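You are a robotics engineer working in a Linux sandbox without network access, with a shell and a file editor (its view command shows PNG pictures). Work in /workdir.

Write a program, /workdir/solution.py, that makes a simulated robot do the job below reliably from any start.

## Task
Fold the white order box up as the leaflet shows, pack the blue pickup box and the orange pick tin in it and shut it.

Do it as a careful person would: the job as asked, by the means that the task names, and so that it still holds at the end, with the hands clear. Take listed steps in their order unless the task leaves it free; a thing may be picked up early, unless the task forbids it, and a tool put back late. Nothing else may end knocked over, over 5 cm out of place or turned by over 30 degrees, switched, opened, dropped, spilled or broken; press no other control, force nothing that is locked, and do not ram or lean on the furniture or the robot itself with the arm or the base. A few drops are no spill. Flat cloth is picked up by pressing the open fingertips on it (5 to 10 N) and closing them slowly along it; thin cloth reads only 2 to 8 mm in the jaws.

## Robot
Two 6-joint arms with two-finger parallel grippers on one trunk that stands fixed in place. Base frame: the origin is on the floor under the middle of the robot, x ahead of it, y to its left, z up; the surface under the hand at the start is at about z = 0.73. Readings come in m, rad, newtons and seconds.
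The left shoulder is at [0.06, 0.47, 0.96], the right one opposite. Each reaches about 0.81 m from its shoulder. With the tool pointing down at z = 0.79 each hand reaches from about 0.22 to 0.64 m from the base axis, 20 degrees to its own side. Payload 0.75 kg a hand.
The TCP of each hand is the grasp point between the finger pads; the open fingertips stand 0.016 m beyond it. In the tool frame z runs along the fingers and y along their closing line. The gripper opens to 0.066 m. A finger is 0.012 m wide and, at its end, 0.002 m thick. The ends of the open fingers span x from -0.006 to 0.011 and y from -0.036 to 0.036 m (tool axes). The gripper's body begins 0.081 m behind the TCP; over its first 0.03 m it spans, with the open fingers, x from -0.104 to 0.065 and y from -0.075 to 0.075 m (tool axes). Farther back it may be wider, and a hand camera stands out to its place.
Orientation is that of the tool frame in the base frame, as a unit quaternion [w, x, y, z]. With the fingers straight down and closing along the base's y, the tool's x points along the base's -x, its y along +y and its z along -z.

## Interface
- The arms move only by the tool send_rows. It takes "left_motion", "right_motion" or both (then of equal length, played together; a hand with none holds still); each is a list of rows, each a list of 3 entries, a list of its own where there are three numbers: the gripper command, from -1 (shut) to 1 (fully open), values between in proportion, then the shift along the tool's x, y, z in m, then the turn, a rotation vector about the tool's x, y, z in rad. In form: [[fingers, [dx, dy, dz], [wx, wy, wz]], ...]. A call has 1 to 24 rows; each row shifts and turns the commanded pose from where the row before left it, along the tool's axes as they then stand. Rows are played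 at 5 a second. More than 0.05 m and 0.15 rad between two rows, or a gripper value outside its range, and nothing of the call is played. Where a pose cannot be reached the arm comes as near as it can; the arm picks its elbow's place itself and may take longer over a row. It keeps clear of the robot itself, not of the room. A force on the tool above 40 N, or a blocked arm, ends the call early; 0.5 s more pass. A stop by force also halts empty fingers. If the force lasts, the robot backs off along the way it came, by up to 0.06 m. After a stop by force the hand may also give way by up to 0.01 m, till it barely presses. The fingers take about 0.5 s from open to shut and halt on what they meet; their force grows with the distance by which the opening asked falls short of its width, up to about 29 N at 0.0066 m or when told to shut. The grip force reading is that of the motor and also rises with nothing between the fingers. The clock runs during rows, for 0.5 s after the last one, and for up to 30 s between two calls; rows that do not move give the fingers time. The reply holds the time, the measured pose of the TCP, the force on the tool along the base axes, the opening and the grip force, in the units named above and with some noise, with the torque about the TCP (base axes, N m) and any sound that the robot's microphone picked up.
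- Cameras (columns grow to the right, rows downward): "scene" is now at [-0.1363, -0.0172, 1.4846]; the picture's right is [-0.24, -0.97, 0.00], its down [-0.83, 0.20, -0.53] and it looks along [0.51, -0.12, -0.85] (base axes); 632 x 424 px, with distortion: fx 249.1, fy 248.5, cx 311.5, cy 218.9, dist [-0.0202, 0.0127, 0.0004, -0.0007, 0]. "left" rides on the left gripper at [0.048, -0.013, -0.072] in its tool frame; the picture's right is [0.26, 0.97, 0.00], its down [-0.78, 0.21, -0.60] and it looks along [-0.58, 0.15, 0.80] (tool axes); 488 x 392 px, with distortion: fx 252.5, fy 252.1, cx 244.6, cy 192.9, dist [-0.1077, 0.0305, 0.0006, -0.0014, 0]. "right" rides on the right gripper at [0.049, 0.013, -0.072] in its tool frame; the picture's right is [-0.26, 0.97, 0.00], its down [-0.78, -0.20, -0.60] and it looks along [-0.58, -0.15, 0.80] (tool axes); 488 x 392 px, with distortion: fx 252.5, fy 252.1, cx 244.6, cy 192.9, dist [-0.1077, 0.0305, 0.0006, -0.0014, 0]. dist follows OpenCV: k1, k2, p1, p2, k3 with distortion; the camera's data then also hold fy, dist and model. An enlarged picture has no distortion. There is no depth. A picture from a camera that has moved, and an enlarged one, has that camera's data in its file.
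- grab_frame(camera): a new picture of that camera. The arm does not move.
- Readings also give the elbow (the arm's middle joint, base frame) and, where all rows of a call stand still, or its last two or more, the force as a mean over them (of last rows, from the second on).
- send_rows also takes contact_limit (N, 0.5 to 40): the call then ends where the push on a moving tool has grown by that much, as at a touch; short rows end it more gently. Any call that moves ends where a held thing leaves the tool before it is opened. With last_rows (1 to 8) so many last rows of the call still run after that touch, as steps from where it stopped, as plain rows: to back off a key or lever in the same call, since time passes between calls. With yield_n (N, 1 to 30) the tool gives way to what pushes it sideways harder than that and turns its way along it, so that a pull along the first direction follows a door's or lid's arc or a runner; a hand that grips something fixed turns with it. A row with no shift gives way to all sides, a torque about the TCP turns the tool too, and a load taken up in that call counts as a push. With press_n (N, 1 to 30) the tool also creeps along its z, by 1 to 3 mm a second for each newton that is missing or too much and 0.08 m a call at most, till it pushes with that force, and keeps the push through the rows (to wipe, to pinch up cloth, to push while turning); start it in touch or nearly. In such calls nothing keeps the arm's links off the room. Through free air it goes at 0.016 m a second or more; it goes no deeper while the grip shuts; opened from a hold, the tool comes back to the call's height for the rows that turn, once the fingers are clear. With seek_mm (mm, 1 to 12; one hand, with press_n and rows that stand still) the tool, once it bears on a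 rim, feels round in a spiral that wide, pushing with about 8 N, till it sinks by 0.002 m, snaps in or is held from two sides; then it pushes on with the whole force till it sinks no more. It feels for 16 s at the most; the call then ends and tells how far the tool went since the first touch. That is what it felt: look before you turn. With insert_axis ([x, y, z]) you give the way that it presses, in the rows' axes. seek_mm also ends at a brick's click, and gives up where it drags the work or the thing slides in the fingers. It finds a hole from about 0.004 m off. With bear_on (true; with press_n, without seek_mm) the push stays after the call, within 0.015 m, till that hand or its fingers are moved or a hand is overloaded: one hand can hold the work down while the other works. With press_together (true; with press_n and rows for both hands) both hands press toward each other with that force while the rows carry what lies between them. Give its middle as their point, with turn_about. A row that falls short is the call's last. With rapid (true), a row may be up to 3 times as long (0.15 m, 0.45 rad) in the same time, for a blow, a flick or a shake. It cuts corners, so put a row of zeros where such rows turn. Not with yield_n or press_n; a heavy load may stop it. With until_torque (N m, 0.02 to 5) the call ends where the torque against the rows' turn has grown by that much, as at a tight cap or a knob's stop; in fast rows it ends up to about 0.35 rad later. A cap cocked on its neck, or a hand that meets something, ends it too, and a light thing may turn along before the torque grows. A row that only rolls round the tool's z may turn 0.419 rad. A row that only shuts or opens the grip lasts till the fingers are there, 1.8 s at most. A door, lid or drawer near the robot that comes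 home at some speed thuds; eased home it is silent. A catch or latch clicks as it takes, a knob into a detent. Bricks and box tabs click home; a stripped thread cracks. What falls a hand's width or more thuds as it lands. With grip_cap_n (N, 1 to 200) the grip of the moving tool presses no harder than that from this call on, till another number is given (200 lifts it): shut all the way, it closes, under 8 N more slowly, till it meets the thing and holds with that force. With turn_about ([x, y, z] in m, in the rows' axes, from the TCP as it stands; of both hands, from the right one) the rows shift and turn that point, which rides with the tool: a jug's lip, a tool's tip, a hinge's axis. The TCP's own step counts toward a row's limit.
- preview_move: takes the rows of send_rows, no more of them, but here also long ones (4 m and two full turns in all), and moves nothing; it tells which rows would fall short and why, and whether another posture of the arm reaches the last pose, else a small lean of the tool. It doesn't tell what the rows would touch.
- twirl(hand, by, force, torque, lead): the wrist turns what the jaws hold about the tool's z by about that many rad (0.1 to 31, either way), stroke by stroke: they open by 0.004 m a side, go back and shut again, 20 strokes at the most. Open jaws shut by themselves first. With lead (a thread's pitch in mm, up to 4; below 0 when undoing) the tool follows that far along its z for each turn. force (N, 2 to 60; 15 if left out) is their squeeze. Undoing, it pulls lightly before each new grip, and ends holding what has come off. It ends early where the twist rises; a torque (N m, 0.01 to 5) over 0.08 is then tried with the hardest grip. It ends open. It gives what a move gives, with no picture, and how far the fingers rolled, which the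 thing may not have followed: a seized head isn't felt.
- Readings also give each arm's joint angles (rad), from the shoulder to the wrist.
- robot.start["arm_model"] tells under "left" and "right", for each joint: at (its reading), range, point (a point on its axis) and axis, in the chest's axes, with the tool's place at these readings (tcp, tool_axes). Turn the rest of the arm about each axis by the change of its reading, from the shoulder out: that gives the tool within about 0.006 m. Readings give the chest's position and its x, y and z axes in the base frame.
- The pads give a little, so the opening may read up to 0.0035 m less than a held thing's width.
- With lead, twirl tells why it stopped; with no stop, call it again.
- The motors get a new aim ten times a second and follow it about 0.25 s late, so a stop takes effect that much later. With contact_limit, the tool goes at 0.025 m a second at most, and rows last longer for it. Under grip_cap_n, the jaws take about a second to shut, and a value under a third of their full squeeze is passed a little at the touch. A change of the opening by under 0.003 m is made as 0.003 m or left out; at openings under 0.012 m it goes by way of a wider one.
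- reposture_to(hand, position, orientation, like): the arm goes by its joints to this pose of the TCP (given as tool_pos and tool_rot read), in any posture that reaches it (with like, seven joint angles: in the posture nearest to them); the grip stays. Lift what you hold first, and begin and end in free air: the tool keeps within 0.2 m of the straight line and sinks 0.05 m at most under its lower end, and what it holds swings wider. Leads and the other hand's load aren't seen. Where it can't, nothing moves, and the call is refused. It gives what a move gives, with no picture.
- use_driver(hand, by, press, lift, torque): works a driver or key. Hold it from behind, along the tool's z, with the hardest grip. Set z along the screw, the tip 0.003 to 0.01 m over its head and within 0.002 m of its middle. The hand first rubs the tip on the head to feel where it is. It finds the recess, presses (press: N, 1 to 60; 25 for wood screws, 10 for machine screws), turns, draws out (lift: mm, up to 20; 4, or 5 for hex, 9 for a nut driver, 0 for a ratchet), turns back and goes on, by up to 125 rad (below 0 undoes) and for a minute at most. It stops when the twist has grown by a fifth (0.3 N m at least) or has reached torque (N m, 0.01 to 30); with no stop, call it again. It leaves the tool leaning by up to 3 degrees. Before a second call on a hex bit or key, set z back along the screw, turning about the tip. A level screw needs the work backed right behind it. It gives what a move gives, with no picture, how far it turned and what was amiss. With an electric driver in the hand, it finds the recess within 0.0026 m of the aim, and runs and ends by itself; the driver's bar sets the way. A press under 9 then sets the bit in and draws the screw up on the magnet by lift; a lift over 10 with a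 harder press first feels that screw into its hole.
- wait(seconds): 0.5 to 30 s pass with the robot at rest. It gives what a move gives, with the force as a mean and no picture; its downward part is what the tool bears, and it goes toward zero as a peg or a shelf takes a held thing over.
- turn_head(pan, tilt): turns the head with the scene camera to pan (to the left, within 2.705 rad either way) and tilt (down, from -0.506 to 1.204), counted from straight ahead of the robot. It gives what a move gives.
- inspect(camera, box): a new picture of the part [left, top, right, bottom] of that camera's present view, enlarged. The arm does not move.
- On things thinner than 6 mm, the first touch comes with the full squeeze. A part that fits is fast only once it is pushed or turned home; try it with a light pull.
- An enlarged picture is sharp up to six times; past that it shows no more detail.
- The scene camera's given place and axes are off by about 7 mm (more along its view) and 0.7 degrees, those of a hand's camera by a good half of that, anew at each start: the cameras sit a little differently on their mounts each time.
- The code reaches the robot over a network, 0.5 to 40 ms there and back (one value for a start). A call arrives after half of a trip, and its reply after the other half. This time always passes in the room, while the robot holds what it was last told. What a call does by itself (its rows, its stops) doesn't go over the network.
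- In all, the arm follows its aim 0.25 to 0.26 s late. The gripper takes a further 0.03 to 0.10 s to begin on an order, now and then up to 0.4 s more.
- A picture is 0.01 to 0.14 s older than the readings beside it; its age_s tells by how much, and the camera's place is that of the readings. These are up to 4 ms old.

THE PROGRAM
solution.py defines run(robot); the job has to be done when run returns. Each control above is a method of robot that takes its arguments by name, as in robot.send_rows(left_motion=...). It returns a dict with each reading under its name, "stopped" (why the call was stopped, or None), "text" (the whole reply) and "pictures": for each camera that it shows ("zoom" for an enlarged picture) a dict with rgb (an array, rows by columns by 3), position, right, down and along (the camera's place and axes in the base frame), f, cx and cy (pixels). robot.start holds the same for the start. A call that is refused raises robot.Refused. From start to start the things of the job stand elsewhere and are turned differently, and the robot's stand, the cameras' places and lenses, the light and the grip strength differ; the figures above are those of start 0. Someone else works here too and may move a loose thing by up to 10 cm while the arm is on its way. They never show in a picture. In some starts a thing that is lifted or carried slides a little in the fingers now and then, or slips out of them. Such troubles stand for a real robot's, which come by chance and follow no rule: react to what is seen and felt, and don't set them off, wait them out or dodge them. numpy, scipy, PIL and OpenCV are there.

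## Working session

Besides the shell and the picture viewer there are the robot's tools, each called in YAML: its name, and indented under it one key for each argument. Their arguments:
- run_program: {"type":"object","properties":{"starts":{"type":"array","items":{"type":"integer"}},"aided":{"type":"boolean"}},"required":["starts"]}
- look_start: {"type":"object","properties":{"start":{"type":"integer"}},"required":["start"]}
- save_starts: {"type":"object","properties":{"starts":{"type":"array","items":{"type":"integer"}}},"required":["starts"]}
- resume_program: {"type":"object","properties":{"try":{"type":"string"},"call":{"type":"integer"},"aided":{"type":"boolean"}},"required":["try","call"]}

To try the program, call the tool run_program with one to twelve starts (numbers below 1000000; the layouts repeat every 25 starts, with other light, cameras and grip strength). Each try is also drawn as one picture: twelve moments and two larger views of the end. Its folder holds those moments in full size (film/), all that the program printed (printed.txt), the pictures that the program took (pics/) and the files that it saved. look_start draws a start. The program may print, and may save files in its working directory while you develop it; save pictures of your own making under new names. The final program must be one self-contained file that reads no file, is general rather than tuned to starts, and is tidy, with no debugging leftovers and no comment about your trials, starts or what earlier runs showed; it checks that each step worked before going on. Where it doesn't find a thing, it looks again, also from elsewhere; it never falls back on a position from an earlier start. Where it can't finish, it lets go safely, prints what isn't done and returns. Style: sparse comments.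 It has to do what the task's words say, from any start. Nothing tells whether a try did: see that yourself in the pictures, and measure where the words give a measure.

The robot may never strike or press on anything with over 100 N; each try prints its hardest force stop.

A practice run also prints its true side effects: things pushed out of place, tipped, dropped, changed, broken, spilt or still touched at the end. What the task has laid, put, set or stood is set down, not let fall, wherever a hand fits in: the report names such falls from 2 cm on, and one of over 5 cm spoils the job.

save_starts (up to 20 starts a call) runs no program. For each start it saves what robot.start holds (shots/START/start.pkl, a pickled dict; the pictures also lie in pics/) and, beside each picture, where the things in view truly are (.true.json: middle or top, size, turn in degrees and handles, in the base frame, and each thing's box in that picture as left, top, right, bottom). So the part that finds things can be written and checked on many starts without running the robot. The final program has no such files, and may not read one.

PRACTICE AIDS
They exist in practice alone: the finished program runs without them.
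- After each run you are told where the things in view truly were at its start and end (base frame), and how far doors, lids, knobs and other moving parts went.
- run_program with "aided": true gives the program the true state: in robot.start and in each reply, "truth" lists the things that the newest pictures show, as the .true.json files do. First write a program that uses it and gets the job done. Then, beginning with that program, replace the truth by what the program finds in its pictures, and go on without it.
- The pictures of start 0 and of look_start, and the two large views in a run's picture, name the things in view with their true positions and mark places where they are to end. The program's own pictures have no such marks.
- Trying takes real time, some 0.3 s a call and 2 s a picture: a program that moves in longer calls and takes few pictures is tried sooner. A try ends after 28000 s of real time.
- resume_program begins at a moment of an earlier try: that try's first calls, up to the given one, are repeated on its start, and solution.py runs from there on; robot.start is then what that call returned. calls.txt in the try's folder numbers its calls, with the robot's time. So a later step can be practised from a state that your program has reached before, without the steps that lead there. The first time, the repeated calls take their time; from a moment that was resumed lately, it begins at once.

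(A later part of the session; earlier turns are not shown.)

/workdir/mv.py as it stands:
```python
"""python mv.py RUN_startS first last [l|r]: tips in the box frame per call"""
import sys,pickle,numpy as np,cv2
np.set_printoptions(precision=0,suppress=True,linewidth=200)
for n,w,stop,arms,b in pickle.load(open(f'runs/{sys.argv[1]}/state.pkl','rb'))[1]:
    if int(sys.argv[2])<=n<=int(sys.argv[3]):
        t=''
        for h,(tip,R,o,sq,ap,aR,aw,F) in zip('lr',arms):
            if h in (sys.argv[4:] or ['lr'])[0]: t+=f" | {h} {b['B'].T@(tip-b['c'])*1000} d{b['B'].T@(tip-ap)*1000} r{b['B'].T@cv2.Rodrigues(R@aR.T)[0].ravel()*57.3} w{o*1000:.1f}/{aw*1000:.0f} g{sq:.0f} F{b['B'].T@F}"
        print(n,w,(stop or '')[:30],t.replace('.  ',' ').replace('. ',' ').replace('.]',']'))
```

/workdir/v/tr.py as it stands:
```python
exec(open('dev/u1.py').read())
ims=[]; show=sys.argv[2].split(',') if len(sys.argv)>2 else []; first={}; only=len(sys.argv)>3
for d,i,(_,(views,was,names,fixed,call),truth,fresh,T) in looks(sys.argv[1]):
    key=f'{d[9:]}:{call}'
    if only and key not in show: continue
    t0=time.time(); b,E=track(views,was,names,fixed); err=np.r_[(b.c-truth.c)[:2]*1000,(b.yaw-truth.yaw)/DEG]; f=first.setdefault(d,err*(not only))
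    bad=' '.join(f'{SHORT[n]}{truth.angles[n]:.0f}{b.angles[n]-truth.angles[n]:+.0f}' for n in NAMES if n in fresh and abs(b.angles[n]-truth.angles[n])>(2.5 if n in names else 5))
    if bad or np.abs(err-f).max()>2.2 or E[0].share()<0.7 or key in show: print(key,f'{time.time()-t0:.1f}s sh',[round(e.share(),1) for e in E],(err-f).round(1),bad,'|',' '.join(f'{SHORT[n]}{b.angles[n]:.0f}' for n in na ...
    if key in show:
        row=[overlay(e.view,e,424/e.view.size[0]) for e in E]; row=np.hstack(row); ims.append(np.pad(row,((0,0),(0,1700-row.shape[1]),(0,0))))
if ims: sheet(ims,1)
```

resume_program:
  try: "075_start10"
  call: 266
  aided: true

```text
start 10: the program ran to its end; ended at 624 s after 299 calls; force stops 0; side effects: none; picture: runs/078_start10/film.png
truly, at the start (base frame, m): white order box middle [0.447, 0.113, 0.731], turned 2.0 degrees; blue pickup box middle [0.499, -0.257, 0.749], turned -179.0 degrees; white order box inside top [0.447, 0.115, 0.733], turned 2.0 degrees; orange pick tin middle [0.501, -0.17, 0.747], turned 173.0 degrees; white order box left side middle [0.33, 0.109, 0.731], turned to 0.0 degrees (shut 90.0, open 0.0); white order box inner wall middle [0.453, -0.065, 0.731], turned to 0.0 degrees (shut 90.0, open 0.0); order board middle [0.5, -0.215, 0.734], turned 178.0 degrees; white order box wall top middle [0.452, -0.037, 0.731], turned to -0.0 degrees (shut 90.0, open 0.0); white order box left front ear middle [0.335, -0.013, 0.731], turned to -0.0 degrees (shut 90.0, open 0.0); white order box left back ear middle [0.326, 0.23, 0.731], turned to 0.0 degrees (shut 90.0, open 0.0); white order box front wall middle [0.451, -0.009, 0.731], turned to -0.0 degrees (shut 90.0, open 0.0);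 white order box back wall middle [0.443, 0.235, 0.731], turned to -0.0 degrees (shut 90.0, open 0.0); white order box right front ear middle [0.568, -0.005, 0.731], turned to -0.0 degrees (shut 90.0, open 0.0); white order box left lid wing middle [0.332, 0.351, 0.731], turned to 0.0 degrees (shut 90.0, open 0.0); white order box right side middle [0.564, 0.117, 0.731], turned to 0.0 degrees (shut 90.0, open 0.0); white order box lid middle [0.438, 0.351, 0.731], turned to 0.0 degrees (shut 90.0, open 0.0)
truly, at the end (base frame, m): white order box middle [0.352, -0.012, 0.731], turned -9.0 degrees; blue pickup box middle [0.32, -0.023, 0.743], turned -99.0 degrees; white order box inside top [0.352, -0.011, 0.733], turned -9.0 degrees; orange pick tin middle [0.384, -0.037, 0.741], turned -100.0 degrees; white order box wall top middle [0.337, -0.105, 0.782], turned to 80.0 degrees (shut 90.0, open 0.0); white order box front wall middle [0.336, -0.108, 0.757], turned to 89.5 degrees (shut 90.0, open 0.0); white order box inner wall middle [0.337, -0.101, 0.758], turned to 99.1 degrees (shut 90.0, open 0.0); order board middle [0.5, -0.22, 0.734], turned 180.0 degrees; white order box lid flap middle [0.359, 0.031, 0.938], turned to 70.7 degrees (shut 90.0, open 0.0); white order box left side middle [0.261, 0.002, 0.757], turned to 88.7 degrees (shut 90.0, open 0.0); white order box right side middle [0.442, -0.027, 0.757], turned to 88.7 degrees (shut 90.0, open 0.0); white order box lid middle [0.367, 0.084, 0.854], turned to 64.2 degrees (shut 90.0, open 0.0); white order box left lid wing middle [0.264, 0.089, 0.853], turned to 35.3 degrees (shut 90.0, open 0.0); white order box right lid wing middle [0.467, 0.056, 0.853], turned to 34.7 degrees (shut 90.0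, open 0.0); white order box left back ear middle [0.303, 0.091, 0.757], turned to 88.3 degrees (shut 90.0, open 0.0); white order box right back ear middle [0.43, 0.071, 0.757], turned to 87.1 degrees (shut 90.0, open 0.0)
truly, parts that move: white order box left side turns from 90 (shut) to 0 (open) degrees: 0 at the start, 0 to 92 on the way, 88.7 at the end; white order box inner wall turns from 90 (shut) to 0 (open) degrees: 0 at the start, 0 to 110.9 on the way, 99.1 at the end; white order box wall top turns from 90 (shut) to 0 (open) degrees: -0 at the start, -0 to 98 on the way, 80 at the end; white order box left front ear turns from 90 (shut) to 0 (open) degrees: -0 at the start, -0 to 90.8 on the way, 89.6 at the end; white order box left back ear turns from 90 (shut) to 0 (open) degrees: 0 at the start, 0 to 90.1 on the way, 88.3 at the end; white order box front wall turns from 90 (shut) to 0 (open) degrees: -0 at the start, -0 to 90.5 on the way, 89.5 at the end; white order box back wall turns from 90 (shut) to 0 (open) degrees: -0 at the start, -2.8 to 90.5 on the way, 57.4 at the end; white order box right front ear turns from 90 (shut) to 0 (open) degrees: -0 at the start, -0 to 127.5 on the way, 89.6 at the end
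 tipped LS92 FW40 w3/0;
[289] 395 101 -5 LS91 FW15; over FW90 WT66 IW14 w3/57; down FW90 WT97 IW60 LFE90 RFE90 w3/33; vice FW90 WT69 IW111 w3/9; press 0 WT77 [78.0, 24.0, 2.0] w0/9;   heard: click, click
 press 2 WT80 [78.0, 25.0, -2.0] w0/9;
[351] 402 95 -5 LBE88 RBE87; gripped ? L-2 LF1 w2/8; A BW90 L23 LF1 w2/9;
[378] 406 89 -5 BW45 L83 LF-16 !BW51-5 !L78+5;
[381] 406 90 -5 BW37 L95 LF-18; r 8 w2/8;
[395] 363 22 -89 BW50 L54;
[399] 359 6 -90 BW45 L60; taken BW47 L57 LLW1 RLW-2 w2/2; rolled BW46 L57 LLW71 RLW65 w2/2;
[436] 352 12 -92 BW40 L54 LLW70 RLW97 !L49+4 !RLW65+32; pinched BW46 L52 LLW69 RLW65 w0/0;
[451] 327 -3 -95 BW54 L47 LLW71 !BW48+7 !L54-6 !RLW65+107; folded BW49 L55 LF110 w2/0; LOST
[471] 326 -5 -94 BW48 L54 RLW98 ERR 33 -4 6.1 !BW40+7 !L50+4 !LF66-11 !RLW65+33;[0.5, 0.6]
[477] 369 50 -9 BW34 L48 !L55-7;[0.5, 0.6]
[488] 366 50 -8 BW31 L47 LLW70 RLW63 LF55; held 9.9 w66/52;
[508] 366 50 -8 ; held 9.9 w66/40;
[528] 366 50 -8 ; lowered BW74 L74 LLW38 RLW39 LF55 w66/0; tuck 19 BW73 L85 LLW26 RLW26 LF99 w66/66; tuck 17 BW73 L86 LLW25 RLW25 LF118 w66/66; tuck 10 BW73 L91 ? RLW13 LF121 w66/66; tuck 10 BW73 L90 ? RLW15 LF119 w66/66; tuck 7 BW61 L95 LLW29 RLW29 LF120 w66/66;
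[565] 351 -3 -9 BW60 L51 LF86 ERR 1 8 -0.2 !L64-14 !LF71+16 !LBE88+13;[0.5, 0.2, 0.4]
```

```bash
cd /workdir; python mv.py 078_start10 312 346 r | cut -c1-150; python mv.py 078_start10 422 450 | cut -c1-250; python v/tr.py 078 10:399,10:436,10:451 only
```

```text
312 roll:944   | r [-30 -87 24] d[ -5 -7 -11] r[-1 1 0] w41.8/42 g1 F[ 1 1 -1]
314 roll:945   | r [-31 -85  6] d[-6 1 -0] r[-0 1 1] w32.9/33 g0 F[2 1 5]
317 roll:948   | r [-30 -93  7] d[-5 2 2] r[-1 -0 2] w8.7/0 g33 F[ 2 2 -3]
320 unpinch:890   | r [-30 -94  7] d[-5 1 2] r[-1 -0 2] w8.3/0 g33 F[ 3 2 -4]
322 roll:954   | r [-25 -99  6] d[ 0 -3 1] r[-1 0 0] w8.9/0 g12 F[ 2 3 -3]
324 roll:960   | r [-25 -99  6] d[ 0 -3 1] r[-1 0 0] w8.9/0 g11 F[ 2 4 -3]
326 roll:961   | r [-25 -98  6] d[ 0 -3 1] r[-1 -0 0] w8.9/0 g12 F[ 1 4 -3]
329 release:282   | r [-25 -98  6] d[ 0 -3 1] r[-1 -0 0] w13.8/14 g0 F[ 1 3 -2]
331 roll:965   | r [-25 -99  6] d[-0 -4 1] r[-1 0 0] w9.0/0 g7 F[ 2 5 -4]
333 roll:966   | r [-25 -99  6] d[-0 -4 1] r[-1 0 0] w9.0/0 g8 F[ 2 5 -4]
335 roll:960   | r [-25 -99  6] d[-0 -4 1] r[-1 0 0] w9.0/0 g8 F[ 2 5 -4]
337 roll:961   | r [-25 -99  6] d[-0 -4 1] r[-1 0 0] w9.2/0 g8 F[ 2 5 -3]
340 roll:966   | r [-25 -99  6] d[ 0 -4 1] r[-1 0 0] w9.2/0 g8 F[ 2 5 -3]
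342 roll:967   | r [-25 -99  6] d[ 0 -4 2] r[-1 0 0] w9.2/0 g8 F[ 2 5 -4]
344 release:282   | r [-25 -99  6] d[ 0 -4 2] r[-1 0 0] w26.1/26 g0 F[ 2 5 -4]
346 roll:969   | r [ -28 -100  67] d[-3 -5 -8] r[-1 1 0] w26.1/26 g0 F[2 3 2]
424 roll_wings:1071   | l [-94 79 171] d[ 2 -0 1] r[ 0 0 -1] w1.9/0 g33 F[ 2 3 -6] | r [ 96 77 168] d[ 1 -2 -2] r[-0 -0 1] w1.9/0 g34 F[-4 6 -5]
426 roll_wings:1071   | l [-67 73 168] d[  7 -10 -3] r[-1 1 -3] w2.1/0 g33 F[-2 3 -2] | r [103 83 169] d[ 3 2 -1] r[-0 -0 -0] w1.9/0 g33 F[-1 -0 1]
428 roll_wings:1071   | l [-93 81 169] d[ 0 3 -1] r[ 0 -0 1] w1.8/0 g33 F[-3 -4 2] | r [ 91 73 169] d[-2 -5 -1] r[-0 -1 1] w1.9/0 g33 F[-0 2 -1]
430 roll_wings:1071   | l [-100  87 170] d[-5 8 0] r[ 0 -0 1] w1.9/0 g33 F[-1 -5 3] | r [ 67 72 169] d[ -7 -11 -3] r[-1 -1 3] w1.9/0 g33 F[ 1 4 -3]
432 roll_wings:1071   | l [-93 79 170] d[ 0 1 -0] r[0 0 0] w1.8/0 g33 F[-0 -1 -1] | r [ 92 75 169] d[-2 -3 -1] r[-0 -0 -0] w1.9/0 g34 F[-1 2 -2]
435 roll_wings:1074   | l [-99 79 215] d[3 2 3] r[ 0 -1 0] w29.8/30 g0 F[-1 -2 -1] | r [102 76 210] d[ 1 -1 -2] r[-0 -0 0] w29.8/30 g0 F[-0 -1 0]
438 pinch_wings:1084   | l [-116 125 144] d[ 0 0 -1] r[-0 0 -0] w63.9/66 g0 F[ 2 1 -1] | r [116 121 143] d[-0 -4 -2] r[-1 -0 -0] w65.8/66 g0 F[-1 0 -1]
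440 pinch_wings:1085   | l [-87 99 144] d[-1 2 -0] r[ 0 -0 -0] w40.2/40 g0 F[1 0 0] | r [ 86 98 144] d[ 0 1 -1] r[ 0 -0 -0] w39.8/40 g0 F[ 1 -1 1]
442 pinch_wings:1086   | l [-49 92 146] d[ 15 -10  1] r[ 0 -0 -2] w26.2/26 g0 F[-1 -0 -1] | r [ 52 92 145] d[-12 -10  1] r[0 0 2] w25.8/26 g0 F[-2 1 -1]
444 pinch_wings:1087   | l [-61 114 145] d[ 2 -1 0] r[ 0 -0 -0] w0.0/0 g23 F[-1 -0 -0] | r [ 62 113 143] d[-1 -2 -2] r[ 0 -0 0] w0.0/0 g26 F[ 1 -1 1]
447 pinch_wings:1090   | l [-66 97 144] d[1 2 0] r[ 0 -0 -0] w0.0/0 g22 F[-1 -1 0] | r [ 62 102 144] d[-1 2 -1] r[ 0 -0 -0] w0.0/0 g26 F[ 2 -1 2]
449 fold_flap:1097   | l [-124 108 142] d[ 3 2 -0] r[ 1 -0 -0] w45.6/45 g0 F[-4 -3 1] | r [ 64 121 144] d[-1 2 -0] r[ 0 -0 -0] w0.0/0 g26 F[ 1 -1 2]
10:399 1.9s sh [0.7, 0.7] [-0.7  0.5 -0.1] BW48-3 L57+3 | BW45 L60
10:436 2.4s sh [0.7] [-1.6  1.1  0.3] BW43-3 L49+4 LF0-8 RLW65+32 | BW40 L54 LLW70 RLW97
10:451 1.9s sh [0.7] [-1.   1.2  0.1] BW48+7 L54-6 RLW65+107 | BW54 L47 LLW71
```

View /workdir/v/m.png

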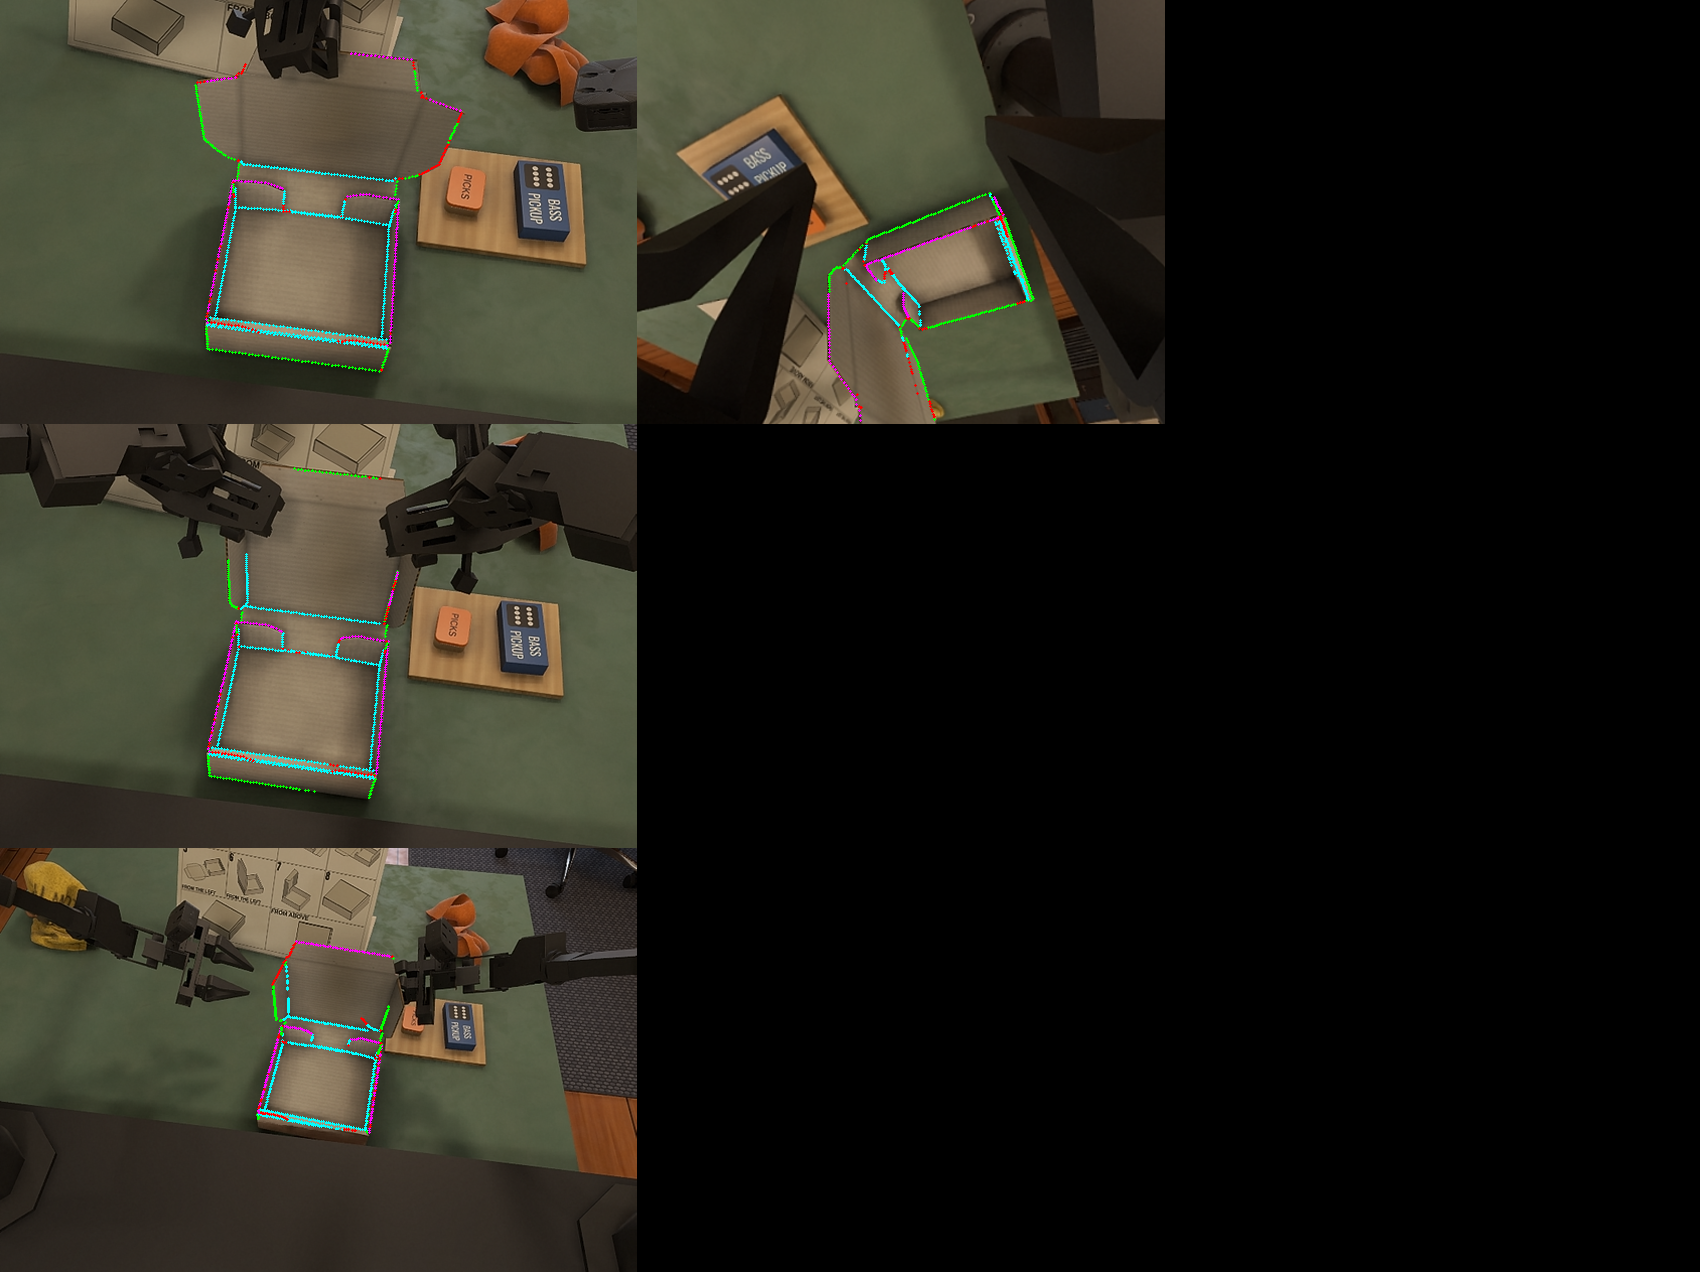

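```bash
cd /workdir
cat window.py v/w1.py; python v/tr.py 078 10:378,10:471,10:488 only
```

```text
import sys,pickle,glob,traceback
exec(compile(''.join(open(f).read() for f in sorted(glob.glob('src/*.py'))),'<s>','exec'))
DENSE=np.array([[x,y,z] for xs,y0,zs in (((-25,0,19),75,(-97,-124)),((45,62),22,(-86,-108)),((-53,-80,-107),30,(-121,-156)),((-38,0,32),35,(-150,-183,-216,-250)),((-15,15),20,(-40,)),((0,),2,(0,))) for x in xs for y in np.linspace(-y0,y0,2+y0//20) for z in zs])/1000
class R: start=pickle.load(open('shots/10/start.pkl','rb'))
class W(Job):
    def __init__(s,box):
        Motion.__init__(s,R); s.box=box; s.worst={}; s.far=0; s.fixed=()
        for a in s.arms: a.aim=a.finger(np.array([0.3,0.1+0.38*a.side,0.94]))
    def bad(s,k,v):
        if v<s.worst.get(k,(9,))[0]: s.worst[k]=(v,[f.lineno for f in traceback.extract_stack(limit=7) if f.filename=='<s>' and f.name not in ('go','against','travel','both','release','pinch','unpinch')][-1:])
    def move(s,ways,step=0.035,turn=0.125,free=False,**o):
        rows={}
        for arm,way in ways.items():
            rows[arm],a=[],arm.aim
            for b in way:
                c=int(np.ceil(max(np.linalg.norm(b.p-a.p)/0.04,np.linalg.norm(logr(a.R.T@b.R))/0.2,1)-1e-6)); rows[arm]+=[a.toward(b,(i+1)/c) for i in range(c)]; a=b
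        for i in range(max(map(len,rows.values()),default=0)):
            for arm,way in rows.items():
                if i>=len(way): continue
                p=arm.aim=way[i]; q,reach=arm.ik(p.p,p.R); arm.tip,arm.R,arm.opening,arm.squeeze=p.p,p.R,max(p.w,0.003),15
                J=arm.fk(q)[2]; qc=q+J.T@np.r_[p.F,np.cross(p.R@p.at,p.F)]/STIFFNESS; hull=p.p+HULL@p.R.T; c=arm.fk(qc); hc=c[0]+HULL@c[1].T; n=arm.name[0].upper()
                s.bad(n+'r',(0.6-max(reach,arm.ik(*c[:2])[1]))/0.01); m=np.minimum(qc-LOW,HIGH-qc); s.bad(n+'j%d'%(m.argmin()+1),m.min()/0.02); s.bad(n+'s',(q[4]-0.15)/0.05)
                s.bad(n+'p',np.maximum(hc[:,0]-0.2,hc[:,2]-0.84).min()/0.01); s.far=max(s.far,hull[:,0].max())
            A,B=[a.aim.p+DENSE@a.aim.R.T for a in s.arms]
            s.bad('g',(np.sqrt(((A[:,None]-B[None])**2).sum(2).min())-0.012)/0.01)
        s.clicks+=0.3*(s.clicks>0 or o.get('step')==0.007 or step==0.007)
    def say(s,*a): pass
    def look(s,changes=None): s.box=s.box.but(changes or {}); return s.box
def scan(name,f,xs,ys,yaws,angles={}):
    print(name,xs)
    for yaw in yaws:
        for y in ys:
            out=[]
            for x in xs:
                w=W(Box((x,y),yaw*DEG,angles)); f(w)
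                k=min(w.worst,key=lambda k:w.worst[k][0]); out.append('%4.1f%-3s:%-4s'%(w.worst[k][0],k,w.worst[k][1][0] if w.worst[k][1] else ''))
            print(' %3d %.2f'%(yaw,y),''.join(out))
exec(open('window.py').read())
S={'left side':70,'right side':70}
def tray(w): w.ears(1,(1,-1)); w.ears(-1,(1,-1)); w.tip_tray(); w.roll()
scan('tray',tray,(.383,.392,.401,.41),(0.095,0.11,0.125),(-6.5,0.5),S)
def again(w): w.sweep(1); w.sweep(-1)
scan('again',again,(.426,.444),(0.105,0.135),(8.5,15.5),{'left side':62,'right side':62})
10:378 0.9s sh [0.9] [-2.  -1.5  0.3] BW51-5 L78+5 | BW45 L83 LF-16
10:471 5.2s sh [0.5, 0.6] [5.5 2.4 0.3] BW40+7 L50-5 LF66-10 LLW69+33 RLW65+6 | BW47 L44 RLW71
10:488 9.0s sh [0.7, 0.8, 0.7] [-2.4  0.3  0.2]  | BW31 L47 LLW70 RLW63 LF55
```

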